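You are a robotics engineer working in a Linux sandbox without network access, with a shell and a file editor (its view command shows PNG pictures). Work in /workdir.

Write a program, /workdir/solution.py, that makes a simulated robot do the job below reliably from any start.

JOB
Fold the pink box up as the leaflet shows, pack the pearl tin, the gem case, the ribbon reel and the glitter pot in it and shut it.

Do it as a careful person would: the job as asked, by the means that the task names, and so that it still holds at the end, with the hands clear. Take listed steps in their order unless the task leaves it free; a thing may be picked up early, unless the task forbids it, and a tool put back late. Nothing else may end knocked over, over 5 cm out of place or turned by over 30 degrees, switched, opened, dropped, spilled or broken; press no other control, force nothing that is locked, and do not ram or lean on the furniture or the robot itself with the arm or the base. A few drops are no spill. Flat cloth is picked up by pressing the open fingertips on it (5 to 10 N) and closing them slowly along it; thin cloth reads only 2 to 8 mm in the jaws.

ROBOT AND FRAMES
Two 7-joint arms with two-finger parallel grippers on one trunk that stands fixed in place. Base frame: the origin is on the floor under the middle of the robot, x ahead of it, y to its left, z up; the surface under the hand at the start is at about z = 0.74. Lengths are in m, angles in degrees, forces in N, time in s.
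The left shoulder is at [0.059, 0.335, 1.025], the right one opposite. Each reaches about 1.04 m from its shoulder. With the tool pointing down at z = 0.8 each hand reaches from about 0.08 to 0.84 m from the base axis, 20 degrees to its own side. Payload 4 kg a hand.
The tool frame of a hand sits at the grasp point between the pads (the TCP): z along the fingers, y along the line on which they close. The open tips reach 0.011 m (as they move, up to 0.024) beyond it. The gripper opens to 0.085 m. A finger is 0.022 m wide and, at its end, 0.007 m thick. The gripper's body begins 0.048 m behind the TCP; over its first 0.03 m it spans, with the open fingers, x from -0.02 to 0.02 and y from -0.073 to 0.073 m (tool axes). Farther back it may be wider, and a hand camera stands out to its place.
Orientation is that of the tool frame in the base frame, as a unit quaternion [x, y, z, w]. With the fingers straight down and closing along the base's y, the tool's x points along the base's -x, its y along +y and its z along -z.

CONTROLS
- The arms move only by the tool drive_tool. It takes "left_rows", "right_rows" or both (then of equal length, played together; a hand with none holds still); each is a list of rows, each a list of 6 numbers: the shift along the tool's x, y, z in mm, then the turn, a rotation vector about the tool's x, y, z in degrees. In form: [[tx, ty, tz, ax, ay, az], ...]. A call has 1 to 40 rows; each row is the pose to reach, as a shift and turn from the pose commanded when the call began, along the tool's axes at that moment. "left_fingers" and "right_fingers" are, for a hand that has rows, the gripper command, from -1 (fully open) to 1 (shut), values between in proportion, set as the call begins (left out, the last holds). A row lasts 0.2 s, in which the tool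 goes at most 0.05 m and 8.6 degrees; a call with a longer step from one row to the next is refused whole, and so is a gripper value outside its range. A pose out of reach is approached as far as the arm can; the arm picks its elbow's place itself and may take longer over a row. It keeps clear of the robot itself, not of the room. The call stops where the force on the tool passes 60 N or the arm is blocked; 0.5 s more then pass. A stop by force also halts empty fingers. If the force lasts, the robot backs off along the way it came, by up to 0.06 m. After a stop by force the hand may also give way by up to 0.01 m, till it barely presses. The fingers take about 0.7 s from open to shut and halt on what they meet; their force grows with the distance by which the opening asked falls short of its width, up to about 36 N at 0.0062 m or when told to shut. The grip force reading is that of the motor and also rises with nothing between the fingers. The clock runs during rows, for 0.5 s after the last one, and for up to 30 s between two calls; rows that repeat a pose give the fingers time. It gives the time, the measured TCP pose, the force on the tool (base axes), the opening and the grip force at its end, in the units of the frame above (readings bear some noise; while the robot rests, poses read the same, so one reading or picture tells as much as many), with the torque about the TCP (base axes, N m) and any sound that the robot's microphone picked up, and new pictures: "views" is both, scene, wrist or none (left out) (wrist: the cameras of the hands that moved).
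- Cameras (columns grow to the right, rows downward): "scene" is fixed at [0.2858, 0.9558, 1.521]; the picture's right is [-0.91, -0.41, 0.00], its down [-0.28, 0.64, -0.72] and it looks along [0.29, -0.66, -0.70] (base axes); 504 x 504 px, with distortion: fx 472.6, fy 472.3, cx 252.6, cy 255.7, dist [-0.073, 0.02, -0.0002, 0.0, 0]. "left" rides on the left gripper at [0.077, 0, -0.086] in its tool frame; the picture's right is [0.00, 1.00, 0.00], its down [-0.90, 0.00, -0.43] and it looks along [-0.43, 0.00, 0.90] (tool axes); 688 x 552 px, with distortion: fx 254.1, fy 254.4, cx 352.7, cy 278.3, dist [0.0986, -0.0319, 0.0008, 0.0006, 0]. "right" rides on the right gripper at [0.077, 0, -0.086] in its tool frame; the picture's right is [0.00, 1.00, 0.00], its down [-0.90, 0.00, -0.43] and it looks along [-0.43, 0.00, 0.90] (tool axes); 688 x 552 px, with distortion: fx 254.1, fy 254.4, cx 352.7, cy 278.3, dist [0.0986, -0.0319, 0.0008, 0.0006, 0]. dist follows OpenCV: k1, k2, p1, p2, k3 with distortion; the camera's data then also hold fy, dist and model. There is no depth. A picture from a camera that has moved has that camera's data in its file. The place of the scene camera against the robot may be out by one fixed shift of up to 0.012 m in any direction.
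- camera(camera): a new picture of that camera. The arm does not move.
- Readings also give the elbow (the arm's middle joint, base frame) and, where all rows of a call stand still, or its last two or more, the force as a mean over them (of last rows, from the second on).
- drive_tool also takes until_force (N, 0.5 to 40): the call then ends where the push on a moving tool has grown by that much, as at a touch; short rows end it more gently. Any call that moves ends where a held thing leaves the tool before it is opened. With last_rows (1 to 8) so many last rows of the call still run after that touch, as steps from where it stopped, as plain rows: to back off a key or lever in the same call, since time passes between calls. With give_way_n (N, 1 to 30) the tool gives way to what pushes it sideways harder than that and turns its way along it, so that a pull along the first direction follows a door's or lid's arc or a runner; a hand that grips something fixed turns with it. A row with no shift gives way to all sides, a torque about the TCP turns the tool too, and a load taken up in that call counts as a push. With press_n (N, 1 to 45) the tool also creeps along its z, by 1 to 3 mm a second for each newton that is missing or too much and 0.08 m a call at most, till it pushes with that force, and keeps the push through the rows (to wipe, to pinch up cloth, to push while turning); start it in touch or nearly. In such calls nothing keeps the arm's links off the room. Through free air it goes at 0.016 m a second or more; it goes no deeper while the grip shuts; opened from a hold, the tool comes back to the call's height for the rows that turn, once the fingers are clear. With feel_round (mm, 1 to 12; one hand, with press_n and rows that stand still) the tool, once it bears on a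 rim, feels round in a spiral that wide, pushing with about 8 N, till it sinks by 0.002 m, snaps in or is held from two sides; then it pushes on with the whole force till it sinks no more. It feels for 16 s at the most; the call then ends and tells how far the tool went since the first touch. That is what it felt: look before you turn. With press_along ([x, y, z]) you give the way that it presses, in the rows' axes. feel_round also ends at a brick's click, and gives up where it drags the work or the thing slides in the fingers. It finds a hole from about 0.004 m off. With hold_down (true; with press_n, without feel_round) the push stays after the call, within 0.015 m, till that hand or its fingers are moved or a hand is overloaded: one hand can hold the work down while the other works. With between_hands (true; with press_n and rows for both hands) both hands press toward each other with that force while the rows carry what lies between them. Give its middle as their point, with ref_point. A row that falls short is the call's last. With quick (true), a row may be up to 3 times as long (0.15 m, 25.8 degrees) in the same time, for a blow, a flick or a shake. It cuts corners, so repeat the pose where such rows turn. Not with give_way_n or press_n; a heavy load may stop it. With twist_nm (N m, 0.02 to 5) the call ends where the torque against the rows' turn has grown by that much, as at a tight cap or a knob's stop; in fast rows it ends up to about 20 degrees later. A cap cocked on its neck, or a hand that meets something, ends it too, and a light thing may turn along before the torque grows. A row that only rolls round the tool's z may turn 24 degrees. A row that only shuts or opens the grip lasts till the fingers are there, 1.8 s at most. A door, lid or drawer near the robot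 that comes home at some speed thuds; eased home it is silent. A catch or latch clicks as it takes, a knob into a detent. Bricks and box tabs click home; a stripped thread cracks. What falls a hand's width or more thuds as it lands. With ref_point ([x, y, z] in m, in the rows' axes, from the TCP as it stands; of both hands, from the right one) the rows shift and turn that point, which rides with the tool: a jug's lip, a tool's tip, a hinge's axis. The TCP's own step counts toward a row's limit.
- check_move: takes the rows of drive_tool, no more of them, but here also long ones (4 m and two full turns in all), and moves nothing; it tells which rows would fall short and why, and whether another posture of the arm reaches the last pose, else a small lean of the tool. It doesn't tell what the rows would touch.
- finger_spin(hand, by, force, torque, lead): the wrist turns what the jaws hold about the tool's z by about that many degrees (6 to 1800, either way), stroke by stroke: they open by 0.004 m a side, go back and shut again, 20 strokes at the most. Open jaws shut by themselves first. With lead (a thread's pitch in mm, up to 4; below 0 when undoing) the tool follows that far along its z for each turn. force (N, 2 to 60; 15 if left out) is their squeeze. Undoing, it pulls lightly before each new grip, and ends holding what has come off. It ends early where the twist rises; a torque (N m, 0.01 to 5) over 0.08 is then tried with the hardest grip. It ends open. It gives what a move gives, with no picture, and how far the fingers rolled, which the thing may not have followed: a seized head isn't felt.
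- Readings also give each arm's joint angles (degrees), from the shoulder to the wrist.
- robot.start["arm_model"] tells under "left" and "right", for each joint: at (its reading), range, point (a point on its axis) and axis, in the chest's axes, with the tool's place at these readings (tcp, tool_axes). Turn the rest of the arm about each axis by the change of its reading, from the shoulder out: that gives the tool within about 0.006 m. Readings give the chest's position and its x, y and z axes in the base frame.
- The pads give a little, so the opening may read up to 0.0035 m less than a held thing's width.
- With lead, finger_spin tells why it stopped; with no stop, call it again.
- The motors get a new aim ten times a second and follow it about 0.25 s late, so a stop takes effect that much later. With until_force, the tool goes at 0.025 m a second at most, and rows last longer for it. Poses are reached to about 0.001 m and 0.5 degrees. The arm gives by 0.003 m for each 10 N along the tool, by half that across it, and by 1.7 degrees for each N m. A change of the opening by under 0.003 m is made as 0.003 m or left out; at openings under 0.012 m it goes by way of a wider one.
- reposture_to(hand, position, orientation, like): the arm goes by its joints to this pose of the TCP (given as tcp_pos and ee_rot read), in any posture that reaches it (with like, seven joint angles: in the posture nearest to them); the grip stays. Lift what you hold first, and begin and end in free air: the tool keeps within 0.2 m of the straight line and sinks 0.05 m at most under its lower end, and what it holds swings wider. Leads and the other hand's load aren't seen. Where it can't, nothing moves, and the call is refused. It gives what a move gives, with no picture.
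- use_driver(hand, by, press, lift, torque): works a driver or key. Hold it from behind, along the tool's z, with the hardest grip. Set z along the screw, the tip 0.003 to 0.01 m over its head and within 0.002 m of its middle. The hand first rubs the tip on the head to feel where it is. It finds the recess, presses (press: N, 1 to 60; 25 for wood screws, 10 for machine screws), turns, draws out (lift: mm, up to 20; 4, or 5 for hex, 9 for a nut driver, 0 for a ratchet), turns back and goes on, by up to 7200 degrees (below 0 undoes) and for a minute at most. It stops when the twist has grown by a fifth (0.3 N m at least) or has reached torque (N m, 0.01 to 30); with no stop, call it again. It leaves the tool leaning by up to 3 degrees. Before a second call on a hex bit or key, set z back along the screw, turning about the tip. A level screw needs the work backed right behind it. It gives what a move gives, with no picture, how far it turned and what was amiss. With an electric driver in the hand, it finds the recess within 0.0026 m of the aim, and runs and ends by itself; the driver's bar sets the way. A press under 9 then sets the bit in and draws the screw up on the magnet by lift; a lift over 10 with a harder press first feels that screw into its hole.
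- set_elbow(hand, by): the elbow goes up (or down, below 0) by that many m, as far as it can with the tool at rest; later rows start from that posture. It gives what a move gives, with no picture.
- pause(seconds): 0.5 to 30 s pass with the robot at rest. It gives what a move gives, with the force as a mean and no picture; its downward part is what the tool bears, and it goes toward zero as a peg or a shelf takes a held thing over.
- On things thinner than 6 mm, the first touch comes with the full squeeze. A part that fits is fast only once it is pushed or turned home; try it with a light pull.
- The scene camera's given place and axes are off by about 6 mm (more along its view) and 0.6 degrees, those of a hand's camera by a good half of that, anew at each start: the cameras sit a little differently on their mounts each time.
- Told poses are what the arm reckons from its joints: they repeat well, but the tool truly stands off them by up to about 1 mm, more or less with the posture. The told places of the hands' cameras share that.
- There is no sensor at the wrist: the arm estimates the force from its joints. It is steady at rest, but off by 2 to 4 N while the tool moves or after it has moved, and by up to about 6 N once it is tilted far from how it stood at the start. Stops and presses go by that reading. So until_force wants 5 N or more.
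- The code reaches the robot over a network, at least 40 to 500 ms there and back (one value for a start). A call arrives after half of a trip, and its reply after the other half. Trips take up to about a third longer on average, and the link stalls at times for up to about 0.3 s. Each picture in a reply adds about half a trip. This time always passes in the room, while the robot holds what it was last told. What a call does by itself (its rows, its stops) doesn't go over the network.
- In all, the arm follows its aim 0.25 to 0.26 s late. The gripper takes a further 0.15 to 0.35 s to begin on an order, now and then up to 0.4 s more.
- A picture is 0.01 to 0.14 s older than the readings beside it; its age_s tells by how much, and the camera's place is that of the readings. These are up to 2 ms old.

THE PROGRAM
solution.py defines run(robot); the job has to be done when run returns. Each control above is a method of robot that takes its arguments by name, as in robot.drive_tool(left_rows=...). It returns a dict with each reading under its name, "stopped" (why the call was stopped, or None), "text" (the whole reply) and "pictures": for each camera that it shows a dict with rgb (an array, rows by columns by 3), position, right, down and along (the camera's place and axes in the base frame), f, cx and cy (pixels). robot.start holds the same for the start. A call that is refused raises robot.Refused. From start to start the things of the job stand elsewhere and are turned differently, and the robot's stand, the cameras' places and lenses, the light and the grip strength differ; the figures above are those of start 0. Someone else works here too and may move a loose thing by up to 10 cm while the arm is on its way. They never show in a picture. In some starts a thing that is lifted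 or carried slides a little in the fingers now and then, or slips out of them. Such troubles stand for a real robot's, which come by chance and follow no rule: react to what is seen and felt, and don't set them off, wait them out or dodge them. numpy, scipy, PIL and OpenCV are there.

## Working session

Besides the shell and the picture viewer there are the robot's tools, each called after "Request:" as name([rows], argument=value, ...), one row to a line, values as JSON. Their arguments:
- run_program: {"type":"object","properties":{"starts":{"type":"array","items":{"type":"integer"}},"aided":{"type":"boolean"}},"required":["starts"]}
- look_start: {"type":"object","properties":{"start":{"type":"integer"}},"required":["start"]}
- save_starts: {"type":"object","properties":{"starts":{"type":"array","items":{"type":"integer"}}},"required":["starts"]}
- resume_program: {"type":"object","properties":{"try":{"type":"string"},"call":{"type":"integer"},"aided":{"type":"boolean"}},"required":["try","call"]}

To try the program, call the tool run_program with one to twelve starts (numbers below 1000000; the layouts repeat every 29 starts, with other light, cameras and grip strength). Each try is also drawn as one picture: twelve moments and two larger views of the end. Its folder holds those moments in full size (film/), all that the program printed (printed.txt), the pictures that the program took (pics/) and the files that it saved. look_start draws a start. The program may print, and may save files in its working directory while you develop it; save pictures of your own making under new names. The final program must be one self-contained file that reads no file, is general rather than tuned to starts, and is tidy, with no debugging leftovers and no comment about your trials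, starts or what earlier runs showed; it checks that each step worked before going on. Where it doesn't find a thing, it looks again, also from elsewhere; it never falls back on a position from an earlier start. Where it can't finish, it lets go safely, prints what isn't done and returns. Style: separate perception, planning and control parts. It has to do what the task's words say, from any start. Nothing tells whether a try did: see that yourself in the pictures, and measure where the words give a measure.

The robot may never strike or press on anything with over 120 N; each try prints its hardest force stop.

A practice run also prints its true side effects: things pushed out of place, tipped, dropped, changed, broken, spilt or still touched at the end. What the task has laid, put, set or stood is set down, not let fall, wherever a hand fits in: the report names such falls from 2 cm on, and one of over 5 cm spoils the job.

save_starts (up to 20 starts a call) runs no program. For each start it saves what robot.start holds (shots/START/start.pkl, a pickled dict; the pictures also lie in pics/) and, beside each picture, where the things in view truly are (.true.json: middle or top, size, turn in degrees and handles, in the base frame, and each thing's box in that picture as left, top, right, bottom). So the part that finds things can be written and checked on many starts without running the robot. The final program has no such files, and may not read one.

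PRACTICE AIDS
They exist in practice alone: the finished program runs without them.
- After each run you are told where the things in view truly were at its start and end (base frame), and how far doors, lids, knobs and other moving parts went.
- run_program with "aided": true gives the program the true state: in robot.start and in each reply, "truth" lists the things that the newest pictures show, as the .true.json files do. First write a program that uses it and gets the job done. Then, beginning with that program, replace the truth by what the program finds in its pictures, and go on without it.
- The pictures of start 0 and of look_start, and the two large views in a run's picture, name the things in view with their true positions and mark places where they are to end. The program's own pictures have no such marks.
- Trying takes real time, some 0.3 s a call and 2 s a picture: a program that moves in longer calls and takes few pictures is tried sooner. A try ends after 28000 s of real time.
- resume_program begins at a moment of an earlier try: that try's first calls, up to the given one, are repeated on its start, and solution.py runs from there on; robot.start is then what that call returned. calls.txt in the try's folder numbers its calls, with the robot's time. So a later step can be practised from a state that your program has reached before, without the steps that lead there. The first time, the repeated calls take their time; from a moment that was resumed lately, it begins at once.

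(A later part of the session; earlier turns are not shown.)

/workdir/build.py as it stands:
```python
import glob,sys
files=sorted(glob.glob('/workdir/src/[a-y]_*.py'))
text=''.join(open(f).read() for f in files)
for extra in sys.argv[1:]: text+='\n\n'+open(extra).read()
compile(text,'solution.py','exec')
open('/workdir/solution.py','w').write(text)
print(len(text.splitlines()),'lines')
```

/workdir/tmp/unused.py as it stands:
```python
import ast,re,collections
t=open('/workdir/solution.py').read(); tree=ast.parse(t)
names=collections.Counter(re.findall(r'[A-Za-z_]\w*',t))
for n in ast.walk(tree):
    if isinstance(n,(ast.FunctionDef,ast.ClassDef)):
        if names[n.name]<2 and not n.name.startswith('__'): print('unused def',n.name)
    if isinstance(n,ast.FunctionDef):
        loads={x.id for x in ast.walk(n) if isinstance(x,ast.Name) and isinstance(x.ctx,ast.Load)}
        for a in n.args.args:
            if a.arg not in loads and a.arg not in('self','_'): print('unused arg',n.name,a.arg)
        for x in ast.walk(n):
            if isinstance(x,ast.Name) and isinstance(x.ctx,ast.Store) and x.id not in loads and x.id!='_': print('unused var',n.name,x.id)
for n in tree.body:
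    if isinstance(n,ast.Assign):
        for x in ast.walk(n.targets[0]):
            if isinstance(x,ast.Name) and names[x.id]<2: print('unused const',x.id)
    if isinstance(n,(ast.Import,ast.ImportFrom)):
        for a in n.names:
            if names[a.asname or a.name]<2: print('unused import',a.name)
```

```bash
cd /workdir && cat src/h_job.py
```

```text
# ------------------------------------------------------------------------------------- the job

class Job:
    """What is known of the table, and the work on it."""

    def __init__(self, robot):
        self.arms = Arms(robot)
        self.mounts = {camera: np.zeros(6) for camera in ("scene", *HANDS)}
        self.place, self.angles, self.room = None, {}, None
        self.unsettled = None

    # Looking

    def view(self, camera, picture=None):
        picture = picture or self.arms.call("camera", camera=camera)["pictures"][camera]
        blockers = np.vstack([self.arms.balls(hand) for hand in HANDS if hand != camera])
        opening = self.arms.width(camera) if camera in HANDS else None
        return View(camera, picture, opening, self.mounts[camera], blockers)

    def survey(self):
        """Find the blank and what stands around it, and calibrate the cameras on the blank."""
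        first = [self.view(camera, picture) for camera, picture in self.arms.reading["pictures"].items()]
        views = first
        for _ in range(3):
            place = search_box(views, vec(480, 100, 0), {}, (200, 280, 180))
            views = []
            for poses in survey_poses(place):
                self.arms.travel({hand: [pose] for hand, pose in poses.items()}, dict.fromkeys(HANDS, 0))
                views += [self.view(hand) for hand in HANDS]
            views.append(self.view("scene"))
            self.place, _, quality = fit_box(views, search_box(views, place, {}, (30, 30, 8)), {}, self.mounts)
            tray, tray_quality = find_tray(first + views)
            if quality > 0.7 and tray_quality > 0.2:
                edge = find_table_edge(views, min(self.place[0] - 60, tray[0] - 70))
                self.room = Room(tray, find_easel(first + views[:2])[0], edge)
                return
            for mount in self.mounts.values():
                mount[:] = 0
            views = views[-3:]
        raise Trouble("the blank and the tray are not both to be found")

    def look(self, usual=()):
        """Stand back and see where the box is and how the hinges that were worked on stand."""
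        elsewhere, lost = survey_poses(self.place), False
        height = 235 if "lid" in usual or "lid" in self.angles else 196
        for attempt in range(5):
            self.arms.come_back(elsewhere[attempt % 3] if lost else look_poses(self.room, self.place, height))
            views = [self.view(hand) for hand in HANDS]
            place, angles, quality = track_box(views, self.place, self.angles, dict(usual))
            lost = quality < 0.45
            if not lost:
                far = np.linalg.norm(place[:2] - self.place[:2]) > 40
                self.place, self.angles = place, {**angles, "tabs": self.arms.clicks}
                if not far:
                    return
        raise Trouble("the box is not to be seen")

    def glance(self, hands):
        """Make sure, right before touching it, that the box is still where it was."""
        if has_moved([self.view(hand) for hand in hands], self.place, self.angles):
            raise Trouble("the box has been moved")

    # Carrying plans out

    def perform(self, moves):
        """Make moves of the box frame; True if the last one ended at a touch."""
        touched = False
        for move in moves:
            paths = {hand: [world_pose(self.place, pose) for pose in path] for hand, path in move.paths.items()}
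            touched = getattr(self.arms, move.control)(paths, **move.options)
        return touched

    def take_hold(self, plan):
        """Bring the hands over the box, check that it is still there, and hold it."""
        self.perform(plan["reach"])
        self.glance(HANDS)
        self.perform(plan["hold"])

    def feel_edge(self, moves):
        """Push against a card edge, and correct the box's place by where it stopped the fingers."""
        self.perform(moves)
        (hand, path), = moves[-1].paths.items()
        before, after = (to_world(self.place, tip) for tip, _ in path[-2:])
        outward = unit((before - after) * [1, 1, 0])
        offset = (self.arms.pose(hand)[0] - after) @ outward - FEEL_DEPTH
        if abs(offset) > 6:
            raise Trouble("the card's edge is not felt where it should be")
        self.place = self.place + offset * outward
        return hand, outward

    def make_room(self, plans):
        """Slide the box by one of its walls if the next plan has no room where it is, or it is too near the edge."""
        strain = max(self.room.plan_strain(plans[0], self.place[None])[0], self.room.overhang(self.place) - 25)
        slide = plan_slide(self.room, self.place, self.angles, plans) if strain > 4 else None
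        if slide is None or self.room.plan_strain(plans[0], slide.route[-1:])[0] > strain - 3:
            return
        hand, pose, route = slide
        self.arms.come_back({OTHER[hand]: park_pose(OTHER[hand], world_pose(route, pose)[0][:, 1])})
        self.perform([travel({hand: backed(pose, 75)}, {hand: 34})])
        self.glance([hand])
        self.perform([drive(hand, [pose], 15), grip(hand, pose)])
        try:
            self.arms.drive({hand: [world_pose(place, pose) for place in route[1:]]}, 15)
        finally:
            tip, axes = self.arms.pose(hand)
            self.place = min(route, key=lambda place: np.linalg.norm(world_pose(place, pose)[0] - tip)
                             + angle_between(world_pose(place, pose)[1], axes))
        self.perform([fingers(hand, pose, 20), drive(hand, [backed(pose, 75)])])
        self.look()

    # The kinds of work

    def lift_edge(self, plan):
        """Lift a panel off the table; it has come along if it still pushes against the fingers."""
        for phase in LIFTS:
            hand, outward = self.feel_edge(plan["feel"])
            self.perform(plan[phase])
            if self.arms.force(hand) @ outward > 4:
                return
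            self.perform(plan["withdraw"])
        raise Trouble("the card's edge keeps slipping off the fingers")

    def crease(self, plan):
        self.take_hold(plan)
        if "feel" in plan:
            self.lift_edge(plan)
        self.perform(plan["fold"])

    def crease_inner_wall(self, plan):
        self.take_hold(plan)
        if "feel" in plan:
            self.feel_edge(plan["feel"])
            self.perform(plan["lift"])
        try:
            self.perform(plan["grip"])
        except Trouble:
            self.perform(plan["miss"])
            raise
        self.perform(plan["crease"])

    def roll_front(self, plan):
        """Roll the front wall and squeeze it till both tabs are heard to click home."""
        self.take_hold(plan)
        clicks = self.arms.clicks
        self.perform(plan["roll"] + plan["lock"])
        for _ in range(3):
            self.perform(plan["squeeze"])
            if self.arms.clicks >= clicks + 2:
                break
        self.perform(plan["leave"])

    def shut(self, plan):
        self.take_hold(plan)
        try:
            for phase in ("swing", "tuck", "press"):
                self.perform(plan[phase])
        finally:
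            self.perform(plan["leave"])

    # Packing

    def pack(self, _):
        """Put in one supply after another, till all four are seen in the box."""
        self.arms.come_back({"left": park_pose("left", [self.place[1] + 100])})
        viewpoint = 0
        for _ in range(16):
            self.arms.come_back({"right": packing_view(self.place, self.room.tray, viewpoint)})
            view = self.view("right")
            if has_moved([view], self.place, self.angles):
                raise Trouble("the box has been moved")
            spots = find_supplies(view, self.place, self.room.tray)
            left = [name for name in SUPPLIES if name not in spots or not is_packed(self.place, spots[name])]
            name = self.unsettled or next(iter(left), None)
            if name is None:
                self.angles["packed"] = 1
                return
            viewpoint = 0 if name in spots else viewpoint + 1
            if name in spots:
                try:
                    self.put_in(name, spots)
                except Trouble as trouble:
                    print(f"{name}: {trouble}")
                    self.arms.withdraw(100)
        raise Trouble(f"the {name} is not packed")

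    def put_in(self, name, spots):
        """Pack one supply. It is unsettled from the lift on, so that it is taken up again if it slips out."""
        box, tray, self.unsettled = self.place, self.room.tray, None

        def plan_for(spot):
            heading = grip_heading(self.room, box, self.angles, name, {**spots, name: spot})
            return plan_supply(name, to_local(box, foot_of(box, tray, spot)), heading)

        self.perform(plan_for(spots[name])["reach"])
        spot = find_supply(self.view("right"), name, spots[name], 12, box, tray)
        if spot is None:
            raise Trouble("it has been moved")
        plan = plan_for(spot)
        if self.perform(plan["lower"]):
            raise Trouble("something is in the fingers' way")
        self.perform(plan["grip"])
        held = find_supply(self.view("right"), name, spot, 30, box, tray)
        if held is not None and np.linalg.norm(held[:2] - spot[:2]) > 9:
            raise Trouble("it is held off its middle")
        self.unsettled = name
        for phase in ("lift", "carry", "set down"):
            self.perform(plan[phase])
            self.arms.check_grip("right")
        self.perform(plan["release"])
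        self.unsettled = None

    # The whole

    def carry_out(self, step, later):
        """Do a step and look at the result, again and again till it is right."""
        for attempt in range(4):
            if step.is_done(self.angles, slack=6 * attempt):
                return
            try:
                self.make_room(plans_ahead([step, *later], self.angles))
                step.work(self, step.plan(self.angles))
            except Trouble as trouble:
                print(f"{step.title}: {trouble}")
                self.arms.withdraw(120)
            self.look({name: usual for name, (usual, _) in step.leaves.items() if name in PANELS})
        if not step.is_done(self.angles, slack=20):
            raise Trouble("it does not come right")


class Step(namedtuple("Step", "title plan work leaves")):
    """`leaves` gives, for each hinge, the usual angle after the step and the least that will do."""

    def is_done(self, angles, slack):
        return all(angles.get(name, 0) >= least - slack * least / 90 for name, (_, least) in self.leaves.items())


def plans_ahead(steps, angles):
    """The plans of the steps, each made for the box as the steps before it usually leave it."""
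    plans = []
    for step in steps:
        plans.append(step.plan(angles))
        angles = {**angles, **{name: usual for name, (usual, _) in step.leaves.items()}}
    return plans


def list_steps(job):
    """The leaflet's steps, with the packing before the last."""
    def side_leaves(side):
        return {f"{side} side": (88, 70), f"{side} front ear": (-18, -90), f"{side} back ear": (-18, -90)}

    first, second = sorted(HANDS, key=lambda side: plan_first_side(job.room, job.place, side, {})[1])
    return [
        Step(f"fold up the {first} side", lambda angles: plan_first_side(job.room, job.place, first, angles)[0],
             Job.crease, side_leaves(first)),
        Step(f"fold up the {second} side", partial(plan_side, second), Job.crease, side_leaves(second)),
        *[Step(f"turn in the {side} front ear", partial(plan_ear, side, "front"),
               Job.crease, {f"{side} front ear": (79, 68)}) for side in HANDS],
        Step("raise the front wall and crease the inner wall", plan_inner_wall, Job.crease_inner_wall,
             {"front wall": (32, 12), "inner wall": (49, 28)}),
        Step("roll the front wall and lock it", plan_roll, Job.roll_front,
             {"front wall": (89, 78), "wall top": (86, 0), "inner wall": (92, 0), "tabs": (2, 1)}),
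        *[Step(f"turn in the {side} back ear", partial(plan_ear, side, "back"),
               Job.crease, {f"{side} back ear": (102, 88)}) for side in HANDS],
        Step("fold the back wall", plan_back_wall, Job.crease, {"back wall": (44, 34), "base": (-44, -90)}),
        *[Step(f"crease the {side} wing", partial(plan_wing, side),
               Job.crease, {f"{side} wing": (97, 91)}) for side in HANDS],
        Step("crease the flap", plan_flap, Job.crease, {"flap": (48, 36)}),
        Step("set the box back on its base", plan_righting, Job.crease, {"base": (0, -10)}),
        Step("pack the supplies", plan_packing, Job.pack, {"packed": (1, 1)}),
        Step("shut the lid", plan_shutting, Job.shut, {"back wall": (88, 80), "lid": (94, 85), "flap": (86, 0)}),
    ]


def run(robot):
    job, steps = Job(robot), None
    try:
        job.survey()
        job.look()
        steps = list_steps(job)
        while steps:
            job.carry_out(steps[0], steps[1:])
            steps.pop(0)
    except Trouble as trouble:
        print(f"Giving up: {trouble}. Not done:", ", ".join(step.title for step in steps) if steps else "everything")
        job.arms.withdraw(200)
```

```bash
cd /workdir && python3 build.py && python3 tmp/unused.py; awk 'length>120' solution.py; diff solution.py bak/solution_087.py; OMP_NUM_THREADS=1 timeout 500 python3 tmp/mock.py 9 | tail -15
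```

```text
1753 lines
728,731d727
< def brace(hand, pose, direction, force):
<     return Move("brace", {hand: [pose, shifted(pose, *(5 * direction))]}, {"force": force})
< 
< 
777c773
<             "hold": [hold_down(holder, hold, 40), brace(holder, hold, out, 40)]}
---
>             "hold": [hold_down(holder, hold, 40)]}
1239d1234
< SIDEWAYS_GIVE = 0.7  # mm for each newton at the fingertips
1428,1436d1422
<         self.press(hand, pose, force)
< 
<     def brace(self, paths, force):
<         """Take the sideways strain out of a hand that holds down, and lean it against a push to come."""
<         (hand, (start, end)), = paths.items()
<         relief = np.clip(SIDEWAYS_GIVE * self.force(hand) * [1, 1, 0], -10, 10)
<         self.press(hand, shifted(self.pose(hand), *(relief + end[0] - start[0])), force)
< 
<     def press(self, hand, pose, force):
425 [412. 134.   1.] ['left wing']
457 [412. 134.   1.] ['right wing']
485 [412. 134.   1.] ['flap']
508 [412. 134.   1.] ['base']
heading pearl tin 0
heading pearl tin 0
heading gem case -28
heading gem case -28
heading ribbon reel 0
heading ribbon reel 0
heading glitter pot 0
heading glitter pot 0
609 [412. 134.   1.] []
671 [412. 134.   1.] ['back wall', 'lid', 'flap']
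313 calls 670.5999999999998
```

Request:
run_program(starts=[261,263,265,266,267,268,272,273,274,277,288,289])

```text
start 261: the program ran to its end; ended at 851 s after 411 calls; force stops 0; side effects: none; picture: runs/091_start261/film.png
truly, at the start (base frame, m): pink box middle [0.52, 0.167, 0.741], turned -77.0 degrees; pearl tin middle [0.489, -0.076, 0.754], turned -8.0 degrees; pink box inside top [0.522, 0.167, 0.743], turned -77.0 degrees; gem case middle [0.572, -0.088, 0.754], turned -8.0 degrees; ribbon reel middle [0.476, -0.159, 0.754], turned -8.0 degrees; glitter pot middle [0.559, -0.172, 0.754], turned -8.0 degrees; pink box left side middle [0.496, 0.275, 0.741], turned to 0.0 degrees (shut 90.0, open 0.0); pink box front wall middle [0.427, 0.146, 0.741], turned to -0.0 degrees (shut 90.0, open 0.0); pink box back wall middle [0.614, 0.188, 0.741], turned to -0.0 degrees (shut 90.0, open 0.0); pink box left front ear middle [0.401, 0.253, 0.741], turned to -0.0 degrees (shut 90.0, open 0.0); pink box wall top middle [0.4, 0.139, 0.741], turned to -0.0 degrees (shut 90.0, open 0.0); pink box left back ear middle [0.589, 0.296, 0.741], turned to 0.0 degrees (shut 90.0, open 0.0); pink box right side middle [0.545, 0.059, 0.741], turned to 0.0 degrees (shut 90.0, open 0.0); pink box inner wall middle [0.374, 0.133, 0.741], turned to 0.0 degrees (shut 90.0, open 0.0); pink box right front ear middle [0.45, 0.037, 0.741], turned to -0.0 degrees (shut 90.0, open 0.0); supplies tray middle [0.524, -0.124, 0.745], turned -8.0 degrees
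truly, at the end (base frame, m): pink box right lid wing middle [0.424, 0.086, 0.769], turned to 98.1 degrees (shut 90.0, open 0.0); pink box left lid wing middle [0.427, 0.246, 0.769], turned to 96.4 degrees (shut 90.0, open 0.0); pink box right side middle [0.419, 0.079, 0.766], turned to 89.6 degrees (shut 90.0, open 0.0); pink box left side middle [0.423, 0.253, 0.766], turned to 89.6 degrees (shut 90.0, open 0.0); pink box lid middle [0.428, 0.166, 0.787], turned to 94.2 degrees (shut 90.0, open 0.0); pink box back wall middle [0.494, 0.165, 0.766], turned to 87.6 degrees (shut 90.0, open 0.0); pink box wall top middle [0.352, 0.167, 0.79], turned to 88.5 degrees (shut 90.0, open 0.0); pink box lid flap middle [0.36, 0.167, 0.766], turned to 85.0 degrees (shut 90.0, open 0.0); pink box inner wall middle [0.356, 0.167, 0.766], turned to 91.1 degrees (shut 90.0, open 0.0); pink box front wall middle [0.349, 0.167, 0.766], turned to 89.4 degrees (shut 90.0, open 0.0); supplies tray middle [0.524, -0.124, 0.745], turned -8.0 degrees
truly, parts that move: pink box left side turns from 90 (shut) to 0 (open) degrees: 0 at the start, 0 to 146.9 on the way, 89.6 at the end; pink box front wall turns from 90 (shut) to 0 (open) degrees: -0 at the start, -0.1 to 90.7 on the way, 89.4 at the end; pink box back wall turns from 90 (shut) to 0 (open) degrees: -0 at the start, -0.3 to 91.4 on the way, 87.6 at the end; pink box left front ear turns from 90 (shut) to 0 (open) degrees: -0 at the start, -28.7 to 144.5 on the way, 89.6 at the end; pink box wall top turns from 90 (shut) to 0 (open) degrees: -0 at the start, -0 to 91.8 on the way, 88.5 at the end; pink box left back ear turns from 90 (shut) to 0 (open) degrees: 0 at the start, -28.6 to 169.6 on the way, 90.3 at the end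; pink box right side turns from 90 (shut) to 0 (open) degrees: 0 at the start, 0 to 146.5 on the way, 89.6 at the end; pink box inner wall turns from 90 (shut) to 0 (open) degrees: 0 at the start, 0 to 138.1 on the way, 91.1 at the end

start 263: the program ran to its end; ended at 914 s after 449 calls; force stops 0; side effects: none; picture: runs/091_start263/film.png
truly, at the start (base frame, m): pink box middle [0.565, 0.209, 0.742], turned -128.0 degrees; pearl tin middle [0.546, -0.024, 0.754], turned -68.0 degrees; pink box inside top [0.566, 0.207, 0.743], turned -128.0 degrees; gem case middle [0.578, -0.102, 0.754], turned -68.0 degrees; ribbon reel middle [0.468, -0.056, 0.754], turned -68.0 degrees; glitter pot middle [0.5, -0.134, 0.754], turned -68.0 degrees; supplies tray middle [0.523, -0.079, 0.745], turned -68.0 degrees; pink box front wall middle [0.49, 0.268, 0.742], turned to -0.0 degrees (shut 90.0, open 0.0); pink box wall top middle [0.469, 0.285, 0.741], turned to 0.0 degrees (shut 90.0, open 0.0); pink box inner wall middle [0.448, 0.302, 0.741], turned to 0.0 degrees (shut 90.0, open 0.0); pink box right front ear middle [0.42, 0.183, 0.742], turned to -0.0 degrees (shut 90.0, open 0.0); pink box right side middle [0.496, 0.122, 0.742], turned to -0.0 degrees (shut 90.0, open 0.0); pink box left front ear middle [0.558, 0.356, 0.742], turned to -0.0 degrees (shut 90.0, open 0.0); pink box left side middle [0.634, 0.295, 0.742], turned to -0.0 degrees (shut 90.0, open 0.0); pink box back wall middle [0.64, 0.149, 0.742], turned to 0.0 degrees (shut 90.0, open 0.0); pink box right back ear middle [0.571, 0.063, 0.741], turned to 0.0 degrees (shut 90.0, open 0.0)
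truly, at the end (base frame, m): pink box right lid wing middle [0.411, 0.094, 0.77], turned to 98.6 degrees (shut 90.0, open 0.0); pink box left lid wing middle [0.407, 0.254, 0.77], turned to 94.8 degrees (shut 90.0, open 0.0); pink box right side middle [0.407, 0.087, 0.766], turned to 89.5 degrees (shut 90.0, open 0.0); pink box left side middle [0.402, 0.26, 0.766], turned to 89.5 degrees (shut 90.0, open 0.0); pink box lid middle [0.412, 0.173, 0.788], turned to 93.6 degrees (shut 90.0, open 0.0); pink box back wall middle [0.477, 0.175, 0.766], turned to 87.8 degrees (shut 90.0, open 0.0); pink box wall top middle [0.336, 0.171, 0.79], turned to 82.5 degrees (shut 90.0, open 0.0); pink box inner wall middle [0.34, 0.171, 0.767], turned to 96.6 degrees (shut 90.0, open 0.0); pink box front wall middle [0.333, 0.171, 0.766], turned to 89.4 degrees (shut 90.0, open 0.0); supplies tray middle [0.523, -0.079, 0.745], turned -68.0 degrees
truly, parts that move: pink box front wall turns from 90 (shut) to 0 (open) degrees: -0 at the start, -0 to 90.6 on the way, 89.4 at the end; pink box wall top turns from 90 (shut) to 0 (open) degrees: 0 at the start, 0 to 83.2 on the way, 82.5 at the end; pink box inner wall turns from 90 (shut) to 0 (open) degrees: 0 at the start, -0.2 to 124.1 on the way, 96.6 at the end; pink box right front ear turns from 90 (shut) to 0 (open) degrees: -0 at the start, -27.9 to 150.6 on the way, 89.6 at the end; pink box right side turns from 90 (shut) to 0 (open) degrees: -0 at the start, -0 to 146.6 on the way, 89.5 at the end; pink box left front ear turns from 90 (shut) to 0 (open) degrees: -0 at the start, -21.3 to 145.7 on the way, 89.6 at the end; pink box left side turns from 90 (shut) to 0 (open) degrees: -0 at the start, -0 to 143.7 on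 the way, 89.5 at the end; pink box back wall turns from 90 (shut) to 0 (open) degrees: 0 at the start, -0.7 to 91.2 on the way, 87.8 at the end
ribbon reel: it is held off its middle

start 265: the program ran to its end; ended at 911 s after 440 calls; force stops 0; side effects: none; picture: runs/091_start265/film.png
truly, at the start (base frame, m): pink box middle [0.52, 0.155, 0.741], turned -122.0 degrees; pearl tin middle [0.395, -0.066, 0.754], turned -52.0 degrees; pink box inside top [0.521, 0.154, 0.743], turned -122.0 degrees; gem case middle [0.447, -0.133, 0.754], turned -52.0 degrees; ribbon reel middle [0.329, -0.118, 0.754], turned -52.0 degrees; glitter pot middle [0.38, -0.184, 0.754], turned -52.0 degrees; pink box front wall middle [0.439, 0.206, 0.741], turned to -0.0 degrees (shut 90.0, open 0.0); pink box left side middle [0.579, 0.249, 0.741], turned to 0.0 degrees (shut 90.0, open 0.0); pink box wall top middle [0.416, 0.22, 0.741], turned to -0.0 degrees (shut 90.0, open 0.0); pink box left front ear middle [0.496, 0.3, 0.741], turned to -0.0 degrees (shut 90.0, open 0.0); pink box inner wall middle [0.393, 0.235, 0.741], turned to 0.0 degrees (shut 90.0, open 0.0); pink box back wall middle [0.601, 0.104, 0.741], turned to -0.0 degrees (shut 90.0, open 0.0); pink box right side middle [0.461, 0.061, 0.741], turned to 0.0 degrees (shut 90.0, open 0.0); pink box right front ear middle [0.379, 0.113, 0.741], turned to -0.0 degrees (shut 90.0, open 0.0); pink box left back ear middle [0.659, 0.198, 0.741], turned to 0.0 degrees (shut 90.0, open 0.0); supplies tray middle [0.388, -0.125, 0.745], turned -52.0 degrees
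truly, at the end (base frame, m): pink box right lid wing middle [0.421, 0.081, 0.77], turned to 96.1 degrees (shut 90.0, open 0.0); pink box left lid wing middle [0.42, 0.241, 0.77], turned to 96.8 degrees (shut 90.0, open 0.0); pink box right side middle [0.416, 0.074, 0.766], turned to 89.5 degrees (shut 90.0, open 0.0); pink box left side middle [0.415, 0.248, 0.766], turned to 89.5 degrees (shut 90.0, open 0.0); pink box lid middle [0.423, 0.161, 0.788], turned to 94.0 degrees (shut 90.0, open 0.0); pink box back wall middle [0.488, 0.161, 0.766], turned to 87.5 degrees (shut 90.0, open 0.0); pink box wall top middle [0.347, 0.161, 0.79], turned to 84.3 degrees (shut 90.0, open 0.0); pink box lid flap middle [0.356, 0.161, 0.766], turned to 85.7 degrees (shut 90.0, open 0.0); pink box inner wall middle [0.351, 0.161, 0.767], turned to 94.8 degrees (shut 90.0, open 0.0); pink box front wall middle [0.344, 0.161, 0.766], turned to 89.4 degrees (shut 90.0, open 0.0); supplies tray middle [0.388, -0.125, 0.745], turned -52.0 degrees; box leaflet middle [0.797, 0.521, 0.873], turned -93.0 degrees
truly, parts that move: pink box front wall turns from 90 (shut) to 0 (open) degrees: -0 at the start, -0.1 to 90.7 on the way, 89.4 at the end; pink box left side turns from 90 (shut) to 0 (open) degrees: 0 at the start, 0 to 145.3 on the way, 89.5 at the end; pink box wall top turns from 90 (shut) to 0 (open) degrees: -0 at the start, -0 to 85.8 on the way, 84.3 at the end; pink box left front ear turns from 90 (shut) to 0 (open) degrees: -0 at the start, -25.5 to 148.2 on the way, 89.6 at the end; pink box inner wall turns from 90 (shut) to 0 (open) degrees: 0 at the start, 0 to 135 on the way, 94.8 at the end; pink box back wall turns from 90 (shut) to 0 (open) degrees: -0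 at the start, -0.8 to 92.2 on the way, 87.5 at the end; pink box right side turns from 90 (shut) to 0 (open) degrees: 0 at the start, 0 to 146.7 on the way, 89.5 at the end; pink box right front ear turns from 90 (shut) to 0 (open) degrees: -0 at the start, -27.9 to 149.3 on the way, 89.6 at the end

start 266: the program ran to its end; ended at 937 s after 454 calls; force stops 0; side effects: none; picture: runs/091_start266/film.png
truly, at the start (base frame, m): pink box middle [0.474, 0.222, 0.741], turned -122.0 degrees; pearl tin middle [0.392, -0.007, 0.754], turned -56.0 degrees; pink box inside top [0.475, 0.221, 0.743], turned -122.0 degrees; gem case middle [0.439, -0.077, 0.754], turned -56.0 degrees; ribbon reel middle [0.323, -0.055, 0.754], turned -56.0 degrees; glitter pot middle [0.37, -0.124, 0.754], turned -56.0 degrees; supplies tray middle [0.381, -0.066, 0.745], turned -56.0 degrees; pink box left side middle [0.533, 0.315, 0.741], turned to 0.0 degrees (shut 90.0, open 0.0); pink box front wall middle [0.393, 0.273, 0.741], turned to -0.0 degrees (shut 90.0, open 0.0); pink box left front ear middle [0.45, 0.367, 0.741], turned to -0.0 degrees (shut 90.0, open 0.0); pink box wall top middle [0.37, 0.288, 0.741], turned to -0.0 degrees (shut 90.0, open 0.0); pink box back wall middle [0.554, 0.171, 0.741], turned to -0.0 degrees (shut 90.0, open 0.0); pink box inner wall middle [0.347, 0.302, 0.741], turned to 0.0 degrees (shut 90.0, open 0.0); pink box left back ear middle [0.613, 0.264, 0.741], turned to 0.0 degrees (shut 90.0, open 0.0); pink box right side middle [0.414, 0.128, 0.741], turned to 0.0 degrees (shut 90.0, open 0.0); pink box right front ear middle [0.332, 0.181, 0.741], turned to -0.0 degrees (shut 90.0, open 0.0)
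truly, at the end (base frame, m): pink box right lid wing middle [0.423, 0.084, 0.77], turned to 96.0 degrees (shut 90.0, open 0.0); pink box left lid wing middle [0.424, 0.244, 0.77], turned to 96.7 degrees (shut 90.0, open 0.0); pink box right side middle [0.418, 0.078, 0.766], turned to 90.0 degrees (shut 90.0, open 0.0); pink box left side middle [0.419, 0.251, 0.766], turned to 89.5 degrees (shut 90.0, open 0.0); pink box lid middle [0.426, 0.164, 0.788], turned to 94.0 degrees (shut 90.0, open 0.0); pink box back wall middle [0.491, 0.164, 0.766], turned to 87.5 degrees (shut 90.0, open 0.0); pink box wall top middle [0.35, 0.165, 0.79], turned to 84.3 degrees (shut 90.0, open 0.0); pink box lid flap middle [0.359, 0.165, 0.766], turned to 85.5 degrees (shut 90.0, open 0.0); pink box inner wall middle [0.354, 0.165, 0.767], turned to 94.9 degrees (shut 90.0, open 0.0); pink box front wall middle [0.347, 0.165, 0.766], turned to 89.4 degrees (shut 90.0, open 0.0); supplies tray middle [0.381, -0.066, 0.745], turned -56.0 degrees; box leaflet middle [0.775, 0.519, 0.873], turned -79.0 degrees
truly, parts that move: pink box left side turns from 90 (shut) to 0 (open) degrees: 0 at the start, 0 to 145.5 on the way, 89.5 at the end; pink box front wall turns from 90 (shut) to 0 (open) degrees: -0 at the start, -0.1 to 90.7 on the way, 89.4 at the end; pink box left front ear turns from 90 (shut) to 0 (open) degrees: -0 at the start, -26.1 to 144 on the way, 89.6 at the end; pink box wall top turns from 90 (shut) to 0 (open) degrees: -0 at the start, -0 to 86 on the way, 84.3 at the end; pink box back wall turns from 90 (shut) to 0 (open) degrees: -0 at the start, -0.7 to 91.3 on the way, 87.5 at the end; pink box inner wall turns from 90 (shut) to 0 (open) degrees: 0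 at the start, 0 to 137.6 on the way, 94.9 at the end; pink box left back ear turns from 90 (shut) to 0 (open) degrees: 0 at the start, -26 to 168.3 on the way, 89.5 at the end; pink box right side turns from 90 (shut) to 0 (open) degrees: 0 at the start, 0 to 146.5 on the way, 90 at the end
pearl tin: it is held off its middle
pearl tin: it is held off its middle

start 267: the program ran to its end; ended at 1059 s after 432 calls; force stops 0; side effects: none; picture: runs/091_start267/film.png
truly, at the start (base frame, m): pink box middle [0.459, 0.121, 0.741], turned -99.0 degrees; pearl tin middle [0.458, -0.216, 0.754], turned 137.0 degrees; pink box inside top [0.46, 0.12, 0.743], turned -99.0 degrees; gem case middle [0.397, -0.159, 0.754], turned 137.0 degrees; ribbon reel middle [0.515, -0.154, 0.754], turned 137.0 degrees; glitter pot middle [0.454, -0.097, 0.754], turned 137.0 degrees; supplies tray middle [0.456, -0.157, 0.745], turned 137.0 degrees; pink box right side middle [0.441, 0.011, 0.741], turned to 0.0 degrees (shut 90.0, open 0.0); pink box back wall middle [0.553, 0.105, 0.741], turned to -0.0 degrees (shut 90.0, open 0.0); pink box front wall middle [0.364, 0.136, 0.741], turned to -0.0 degrees (shut 90.0, open 0.0); pink box right back ear middle [0.535, -0.004, 0.741], turned to 0.0 degrees (shut 90.0, open 0.0); pink box right front ear middle [0.345, 0.027, 0.741], turned to -0.0 degrees (shut 90.0, open 0.0); pink box wall top middle [0.337, 0.141, 0.741], turned to -0.0 degrees (shut 90.0, open 0.0); pink box left side middle [0.477, 0.23, 0.741], turned to 0.0 degrees (shut 90.0, open 0.0); pink box inner wall middle [0.311, 0.145, 0.741], turned to 0.0 degrees (shut 90.0, open 0.0); pink box left back ear middle [0.571,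 0.214, 0.741], turned to 0.0 degrees (shut 90.0, open 0.0)
truly, at the end (base frame, m): pink box right lid wing middle [0.421, 0.09, 0.77], turned to 98.3 degrees (shut 90.0, open 0.0); pink box left lid wing middle [0.422, 0.249, 0.77], turned to 98.3 degrees (shut 90.0, open 0.0); pink box right side middle [0.417, 0.083, 0.766], turned to 90.1 degrees (shut 90.0, open 0.0); pink box left side middle [0.418, 0.256, 0.766], turned to 89.5 degrees (shut 90.0, open 0.0); pink box lid middle [0.424, 0.169, 0.788], turned to 94.0 degrees (shut 90.0, open 0.0); pink box back wall middle [0.49, 0.169, 0.766], turned to 87.5 degrees (shut 90.0, open 0.0); pink box wall top middle [0.349, 0.17, 0.79], turned to 87.3 degrees (shut 90.0, open 0.0); pink box lid flap middle [0.357, 0.17, 0.766], turned to 85.2 degrees (shut 90.0, open 0.0); pink box inner wall middle [0.352, 0.17, 0.766], turned to 92.3 degrees (shut 90.0, open 0.0); pink box front wall middle [0.345, 0.17, 0.766], turned to 89.4 degrees (shut 90.0, open 0.0); supplies tray middle [0.456, -0.157, 0.745], turned 137.0 degrees; box leaflet middle [0.841, 0.456, 0.873], turned -76.0 degrees
truly, parts that move: pink box right side turns from 90 (shut) to 0 (open) degrees: 0 at the start, 0 to 147.4 on the way, 90.1 at the end; pink box back wall turns from 90 (shut) to 0 (open) degrees: -0 at the start, -0.7 to 91.4 on the way, 87.5 at the end; pink box front wall turns from 90 (shut) to 0 (open) degrees: -0 at the start, -0.1 to 90.7 on the way, 89.4 at the end; pink box right back ear turns from 90 (shut) to 0 (open) degrees: 0 at the start, -31.1 to 171.4 on the way, 90 at the end; pink box right front ear turns from 90 (shut) to 0 (open) degrees: -0 at the start, -31.1 to 150.3 on the way, 89.6 at the end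; pink box wall top turns from 90 (shut) to 0 (open) degrees: -0 at the start, -0 to 90.9 on the way, 87.3 at the end; pink box left side turns from 90 (shut) to 0 (open) degrees: 0 at the start, 0 to 146.7 on the way, 89.5 at the end; pink box inner wall turns from 90 (shut) to 0 (open) degrees: 0 at the start, 0 to 136.4 on the way, 92.3 at the end

start 268: the program ran to its end; ended at 876 s after 435 calls; force stops 0; side effects: none; picture: runs/091_start268/film.png
truly, at the start (base frame, m): pink box middle [0.381, 0.155, 0.741], turned -78.0 degrees; pearl tin middle [0.496, -0.22, 0.754], turned 160.0 degrees; pink box inside top [0.383, 0.156, 0.743], turned -78.0 degrees; gem case middle [0.417, -0.191, 0.754], turned 160.0 degrees; ribbon reel middle [0.525, -0.141, 0.754], turned 160.0 degrees; glitter pot middle [0.446, -0.112, 0.754], turned 160.0 degrees; pink box back wall middle [0.475, 0.176, 0.741], turned to -0.0 degrees (shut 90.0, open 0.0); pink box left back ear middle [0.45, 0.284, 0.741], turned to 0.0 degrees (shut 90.0, open 0.0); pink box lid middle [0.563, 0.196, 0.741], turned to 0.0 degrees (shut 90.0, open 0.0); pink box left lid wing middle [0.545, 0.294, 0.741], turned to 0.0 degrees (shut 90.0, open 0.0); supplies tray middle [0.471, -0.166, 0.745], turned 160.0 degrees; pink box left side middle [0.357, 0.264, 0.741], turned to 0.0 degrees (shut 90.0, open 0.0); pink box lid flap middle [0.647, 0.214, 0.741], turned to 0.0 degrees (shut 90.0, open 0.0); pink box right back ear middle [0.498, 0.068, 0.741], turned to 0.0 degrees (shut 90.0, open 0.0); pink box right lid wing middle [0.588, 0.098, 0.741], turned to 0.0 degrees (shut 90.0, open 0.0); pink box right side middle [0.405, 0.047, 0.741], turned to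 0.0 degrees (shut 90.0, open 0.0)
truly, at the end (base frame, m): pink box left lid wing middle [0.396, 0.146, 0.77], turned to 98.0 degrees (shut 90.0, open 0.0); pink box right lid wing middle [0.417, -0.012, 0.77], turned to 95.8 degrees (shut 90.0, open 0.0); pink box right side middle [0.413, -0.019, 0.766], turned to 89.7 degrees (shut 90.0, open 0.0); pink box left side middle [0.391, 0.153, 0.766], turned to 89.5 degrees (shut 90.0, open 0.0); pink box lid middle [0.409, 0.067, 0.788], turned to 93.7 degrees (shut 90.0, open 0.0); pink box back wall middle [0.474, 0.076, 0.766], turned to 87.6 degrees (shut 90.0, open 0.0); pink box wall top middle [0.334, 0.058, 0.79], turned to 85.1 degrees (shut 90.0, open 0.0); pink box lid flap middle [0.343, 0.059, 0.767], turned to 85.9 degrees (shut 90.0, open 0.0); pink box inner wall middle [0.338, 0.058, 0.766], turned to 94.0 degrees (shut 90.0, open 0.0); pink box front wall middle [0.331, 0.057, 0.766], turned to 89.4 degrees (shut 90.0, open 0.0); supplies tray middle [0.471, -0.166, 0.745], turned 160.0 degrees
truly, parts that move: pink box back wall turns from 90 (shut) to 0 (open) degrees: -0 at the start, -0.7 to 92.4 on the way, 87.6 at the end; pink box left back ear turns from 90 (shut) to 0 (open) degrees: 0 at the start, -29.8 to 168.5 on the way, 90.9 at the end; pink box lid turns from 90 (shut) to 0 (open) degrees: 0 at the start, -0.3 to 93.7 on the way, 93.7 at the end; pink box left lid wing turns from 90 (shut) to 0 (open) degrees: 0 at the start, 0 to 168 on the way, 98 at the end; pink box left side turns from 90 (shut) to 0 (open) degrees: 0 at the start, 0 to 147.2 on the way, 89.5 at the end; pink box lid flap turns from 90 (shut) to 0 (open) degrees: 0 at the start, 0 to 101.7 on the way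, 85.9 at the end; pink box right back ear turns from 90 (shut) to 0 (open) degrees: 0 at the start, -29.2 to 170.4 on the way, 91.2 at the end; pink box right lid wing turns from 90 (shut) to 0 (open) degrees: 0 at the start, 0 to 164.2 on the way, 95.8 at the end

start 272: the program ran to its end; ended at 932 s after 436 calls; force stops 0; side effects: none; picture: runs/091_start272/film.png
truly, at the start (base frame, m): pink box middle [0.508, 0.093, 0.741], turned -120.0 degrees; pearl tin middle [0.409, -0.169, 0.754], turned 21.0 degrees; pink box inside top [0.51, 0.092, 0.743], turned -120.0 degrees; gem case middle [0.487, -0.139, 0.754], turned 21.0 degrees; ribbon reel middle [0.438, -0.247, 0.754], turned 21.0 degrees; glitter pot middle [0.517, -0.218, 0.754], turned 21.0 degrees; pink box left side middle [0.564, 0.189, 0.741], turned to 0.0 degrees (shut 90.0, open 0.0); pink box back wall middle [0.591, 0.045, 0.741], turned to -0.0 degrees (shut 90.0, open 0.0); pink box front wall middle [0.426, 0.141, 0.741], turned to -0.0 degrees (shut 90.0, open 0.0); pink box left back ear middle [0.646, 0.141, 0.741], turned to 0.0 degrees (shut 90.0, open 0.0); pink box left front ear middle [0.479, 0.238, 0.741], turned to -0.0 degrees (shut 90.0, open 0.0); pink box wall top middle [0.402, 0.155, 0.741], turned to -0.0 degrees (shut 90.0, open 0.0); supplies tray middle [0.463, -0.193, 0.745], turned 21.0 degrees; pink box right side middle [0.453, -0.003, 0.741], turned to 0.0 degrees (shut 90.0, open 0.0); pink box inner wall middle [0.378, 0.168, 0.741], turned to 0.0 degrees (shut 90.0, open 0.0); pink box right back ear middle [0.535, -0.05, 0.741], turned to 0.0 degrees (shut 90.0, open 0.0)
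truly, at the end (base frame, m): pink box left lid wing middle [0.413, 0.235, 0.77], turned to 97.7 degrees (shut 90.0, open 0.0); pink box right lid wing middle [0.412, 0.076, 0.77], turned to 98.2 degrees (shut 90.0, open 0.0); pink box left side middle [0.409, 0.242, 0.766], turned to 89.5 degrees (shut 90.0, open 0.0); pink box right side middle [0.408, 0.069, 0.766], turned to 89.8 degrees (shut 90.0, open 0.0); pink box lid middle [0.415, 0.155, 0.788], turned to 93.7 degrees (shut 90.0, open 0.0); pink box back wall middle [0.481, 0.155, 0.766], turned to 87.6 degrees (shut 90.0, open 0.0); pink box wall top middle [0.34, 0.156, 0.79], turned to 85.2 degrees (shut 90.0, open 0.0); pink box lid flap middle [0.348, 0.156, 0.767], turned to 85.7 degrees (shut 90.0, open 0.0); pink box inner wall middle [0.344, 0.156, 0.766], turned to 94.2 degrees (shut 90.0, open 0.0); pink box front wall middle [0.337, 0.156, 0.766], turned to 89.4 degrees (shut 90.0, open 0.0); supplies tray middle [0.463, -0.193, 0.745], turned 21.0 degrees; box leaflet middle [0.695, 0.571, 0.873], turned -72.0 degrees
truly, parts that move: pink box left side turns from 90 (shut) to 0 (open) degrees: 0 at the start, 0 to 146.1 on the way, 89.5 at the end; pink box back wall turns from 90 (shut) to 0 (open) degrees: -0 at the start, -0.6 to 91.4 on the way, 87.6 at the end; pink box front wall turns from 90 (shut) to 0 (open) degrees: -0 at the start, -0.1 to 90.7 on the way, 89.4 at the end; pink box left back ear turns from 90 (shut) to 0 (open) degrees: 0 at the start, -27.7 to 168.6 on the way, 90.6 at the end; pink box left front ear turns from 90 (shut) to 0 (open) degrees: -0 at the start, -27.8 to 148.4 on the way, 89.6 at the end; pink box wall top turns from 90 (shut) to 0 (open) degrees: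 -0 at the start, -0 to 87.5 on the way, 85.2 at the end; pink box right side turns from 90 (shut) to 0 (open) degrees: 0 at the start, 0 to 147.3 on the way, 89.8 at the end; pink box inner wall turns from 90 (shut) to 0 (open) degrees: 0 at the start, -0.2 to 137.4 on the way, 94.2 at the end

start 273: the program ran to its end; ended at 1027 s after 450 calls; force stops 0; side effects: none; picture: runs/091_start273/film.png
truly, at the start (base frame, m): pink box middle [0.414, 0.136, 0.741], turned -110.0 degrees; pearl tin middle [0.523, -0.137, 0.754], turned -117.0 degrees; pink box inside top [0.415, 0.135, 0.743], turned -110.0 degrees; gem case middle [0.486, -0.212, 0.754], turned -117.0 degrees; ribbon reel middle [0.448, -0.099, 0.754], turned -117.0 degrees; glitter pot middle [0.411, -0.174, 0.754], turned -117.0 degrees; pink box back wall middle [0.504, 0.104, 0.741], turned to -0.0 degrees (shut 90.0, open 0.0); pink box left back ear middle [0.54, 0.208, 0.741], turned to 0.0 degrees (shut 90.0, open 0.0); pink box lid middle [0.589, 0.074, 0.741], turned to 0.0 degrees (shut 90.0, open 0.0); pink box left lid wing middle [0.625, 0.167, 0.741], turned to 0.0 degrees (shut 90.0, open 0.0); pink box left side middle [0.451, 0.24, 0.741], turned to 0.0 degrees (shut 90.0, open 0.0); pink box right back ear middle [0.466, 0.0, 0.741], turned to 0.0 degrees (shut 90.0, open 0.0); pink box right lid wing middle [0.558, -0.022, 0.741], turned to 0.0 degrees (shut 90.0, open 0.0); pink box lid flap middle [0.67, 0.045, 0.741], turned to 0.0 degrees (shut 90.0, open 0.0); pink box right side middle [0.377, 0.032, 0.741], turned to 0.0 degrees (shut 90.0, open 0.0); supplies tray middle [0.467, -0.156, 0.745], turned -117.0 degrees
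truly, at the end (base frame, m): pink box left lid wing middle [0.42, 0.239, 0.77], turned to 97.5 degrees (shut 90.0, open 0.0); pink box right lid wing middle [0.42, 0.079, 0.77], turned to 96.2 degrees (shut 90.0, open 0.0); pink box left side middle [0.416, 0.246, 0.766], turned to 89.6 degrees (shut 90.0, open 0.0); pink box right side middle [0.416, 0.072, 0.766], turned to 89.6 degrees (shut 90.0, open 0.0); pink box lid middle [0.423, 0.159, 0.788], turned to 93.7 degrees (shut 90.0, open 0.0); pink box back wall middle [0.489, 0.159, 0.766], turned to 87.6 degrees (shut 90.0, open 0.0); pink box wall top middle [0.347, 0.159, 0.789], turned to 92.0 degrees (shut 90.0, open 0.0); pink box lid flap middle [0.356, 0.159, 0.767], turned to 85.9 degrees (shut 90.0, open 0.0); pink box inner wall middle [0.351, 0.159, 0.766], turned to 87.2 degrees (shut 90.0, open 0.0); pink box front wall middle [0.344, 0.159, 0.766], turned to 89.4 degrees (shut 90.0, open 0.0); supplies tray middle [0.467, -0.156, 0.745], turned -117.0 degrees; box leaflet middle [0.725, 0.557, 0.873], turned -85.0 degrees
truly, parts that move: pink box back wall turns from 90 (shut) to 0 (open) degrees: -0 at the start, -0.5 to 91.3 on the way, 87.6 at the end; pink box left back ear turns from 90 (shut) to 0 (open) degrees: 0 at the start, -27.9 to 169.7 on the way, 90.7 at the end; pink box lid turns from 90 (shut) to 0 (open) degrees: 0 at the start, -0.4 to 93.7 on the way, 93.7 at the end; pink box left lid wing turns from 90 (shut) to 0 (open) degrees: 0 at the start, 0 to 166.4 on the way, 97.5 at the end; pink box left side turns from 90 (shut) to 0 (open) degrees: 0 at the start, 0 to 146.7 on the way, 89.6 at the end; pink box right back ear turns from 90 (shut) to 0 (open) degrees: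 0 at the start, -27.9 to 172 on the way, 90.8 at the end; pink box right lid wing turns from 90 (shut) to 0 (open) degrees: 0 at the start, 0 to 164.5 on the way, 96.2 at the end; pink box lid flap turns from 90 (shut) to 0 (open) degrees: 0 at the start, 0 to 98.6 on the way, 85.9 at the end
ribbon reel: the right fingers stand at 0 mm and do not hold what they should

start 274: the program ran to its end; ended at 924 s after 451 calls; force stops 0; side effects: none; picture: runs/091_start274/film.png
truly, at the start (base frame, m): pink box middle [0.527, 0.104, 0.741], turned -66.0 degrees; pearl tin middle [0.583, -0.213, 0.754], turned -152.0 degrees; pink box inside top [0.528, 0.105, 0.743], turned -66.0 degrees; gem case middle [0.509, -0.253, 0.754], turned -152.0 degrees; ribbon reel middle [0.543, -0.139, 0.754], turned -152.0 degrees; glitter pot middle [0.469, -0.178, 0.754], turned -152.0 degrees; pink box back wall middle [0.614, 0.143, 0.741], turned to -0.0 degrees (shut 90.0, open 0.0); pink box front wall middle [0.439, 0.066, 0.741], turned to -0.0 degrees (shut 90.0, open 0.0); pink box right side middle [0.571, 0.003, 0.741], turned to 0.0 degrees (shut 90.0, open 0.0); pink box left side middle [0.482, 0.206, 0.741], turned to 0.0 degrees (shut 90.0, open 0.0); pink box wall top middle [0.414, 0.055, 0.741], turned to -0.0 degrees (shut 90.0, open 0.0); pink box right back ear middle [0.658, 0.042, 0.741], turned to 0.0 degrees (shut 90.0, open 0.0); pink box left back ear middle [0.569, 0.244, 0.741], turned to 0.0 degrees (shut 90.0, open 0.0); pink box right front ear middle [0.482, -0.036, 0.741], turned to -0.0 degrees (shut 90.0, open 0.0); pink box left front ear middle [0.393, 0.166, 0.741], turned to -0.0 degrees (shut 90.0, open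 0.0); pink box inner wall middle [0.389, 0.044, 0.741], turned to 0.0 degrees (shut 90.0, open 0.0)
truly, at the end (base frame, m): pink box right lid wing middle [0.404, 0.028, 0.77], turned to 97.1 degrees (shut 90.0, open 0.0); pink box left lid wing middle [0.393, 0.187, 0.77], turned to 96.5 degrees (shut 90.0, open 0.0); pink box right side middle [0.4, 0.021, 0.766], turned to 89.9 degrees (shut 90.0, open 0.0); pink box left side middle [0.388, 0.193, 0.766], turned to 89.5 degrees (shut 90.0, open 0.0); pink box lid middle [0.401, 0.107, 0.788], turned to 93.8 degrees (shut 90.0, open 0.0); pink box back wall middle [0.467, 0.112, 0.766], turned to 87.6 degrees (shut 90.0, open 0.0); pink box wall top middle [0.326, 0.102, 0.79], turned to 85.9 degrees (shut 90.0, open 0.0); pink box lid flap middle [0.334, 0.103, 0.767], turned to 85.9 degrees (shut 90.0, open 0.0); pink box inner wall middle [0.33, 0.103, 0.766], turned to 93.2 degrees (shut 90.0, open 0.0); pink box front wall middle [0.323, 0.102, 0.766], turned to 89.4 degrees (shut 90.0, open 0.0); supplies tray middle [0.528, -0.194, 0.745], turned -152.0 degrees; box leaflet middle [0.73, 0.524, 0.873], turned -86.0 degrees
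truly, parts that move: pink box back wall turns from 90 (shut) to 0 (open) degrees: -0 at the start, -0.8 to 91.3 on the way, 87.6 at the end; pink box front wall turns from 90 (shut) to 0 (open) degrees: -0 at the start, -0 to 90.7 on the way, 89.4 at the end; pink box right side turns from 90 (shut) to 0 (open) degrees: 0 at the start, 0 to 146.5 on the way, 89.9 at the end; pink box left side turns from 90 (shut) to 0 (open) degrees: 0 at the start, 0 to 146.6 on the way, 89.5 at the end; pink box wall top turns from 90 (shut) to 0 (open) degrees: -0 at the start, -0 to 88.4 on the way, 85.9 at the end; pink box right back ear turns from 90 (shut) to 0 (open) degrees: 0 at the start, -27.9 to 170.7 on the way, 91.5 at the end; pink box left back ear turns from 90 (shut) to 0 (open) degrees: 0 at the start, -27.9 to 171 on the way, 91.2 at the end; pink box right front ear turns from 90 (shut) to 0 (open) degrees: -0 at the start, -27.9 to 146.9 on the way, 89.6 at the end
gem case: the right fingers stand at 0 mm and do not hold what they should

start 277: the program ran to its end; ended at 949 s after 461 calls; force stops 0; side effects: none; picture: runs/091_start277/film.png
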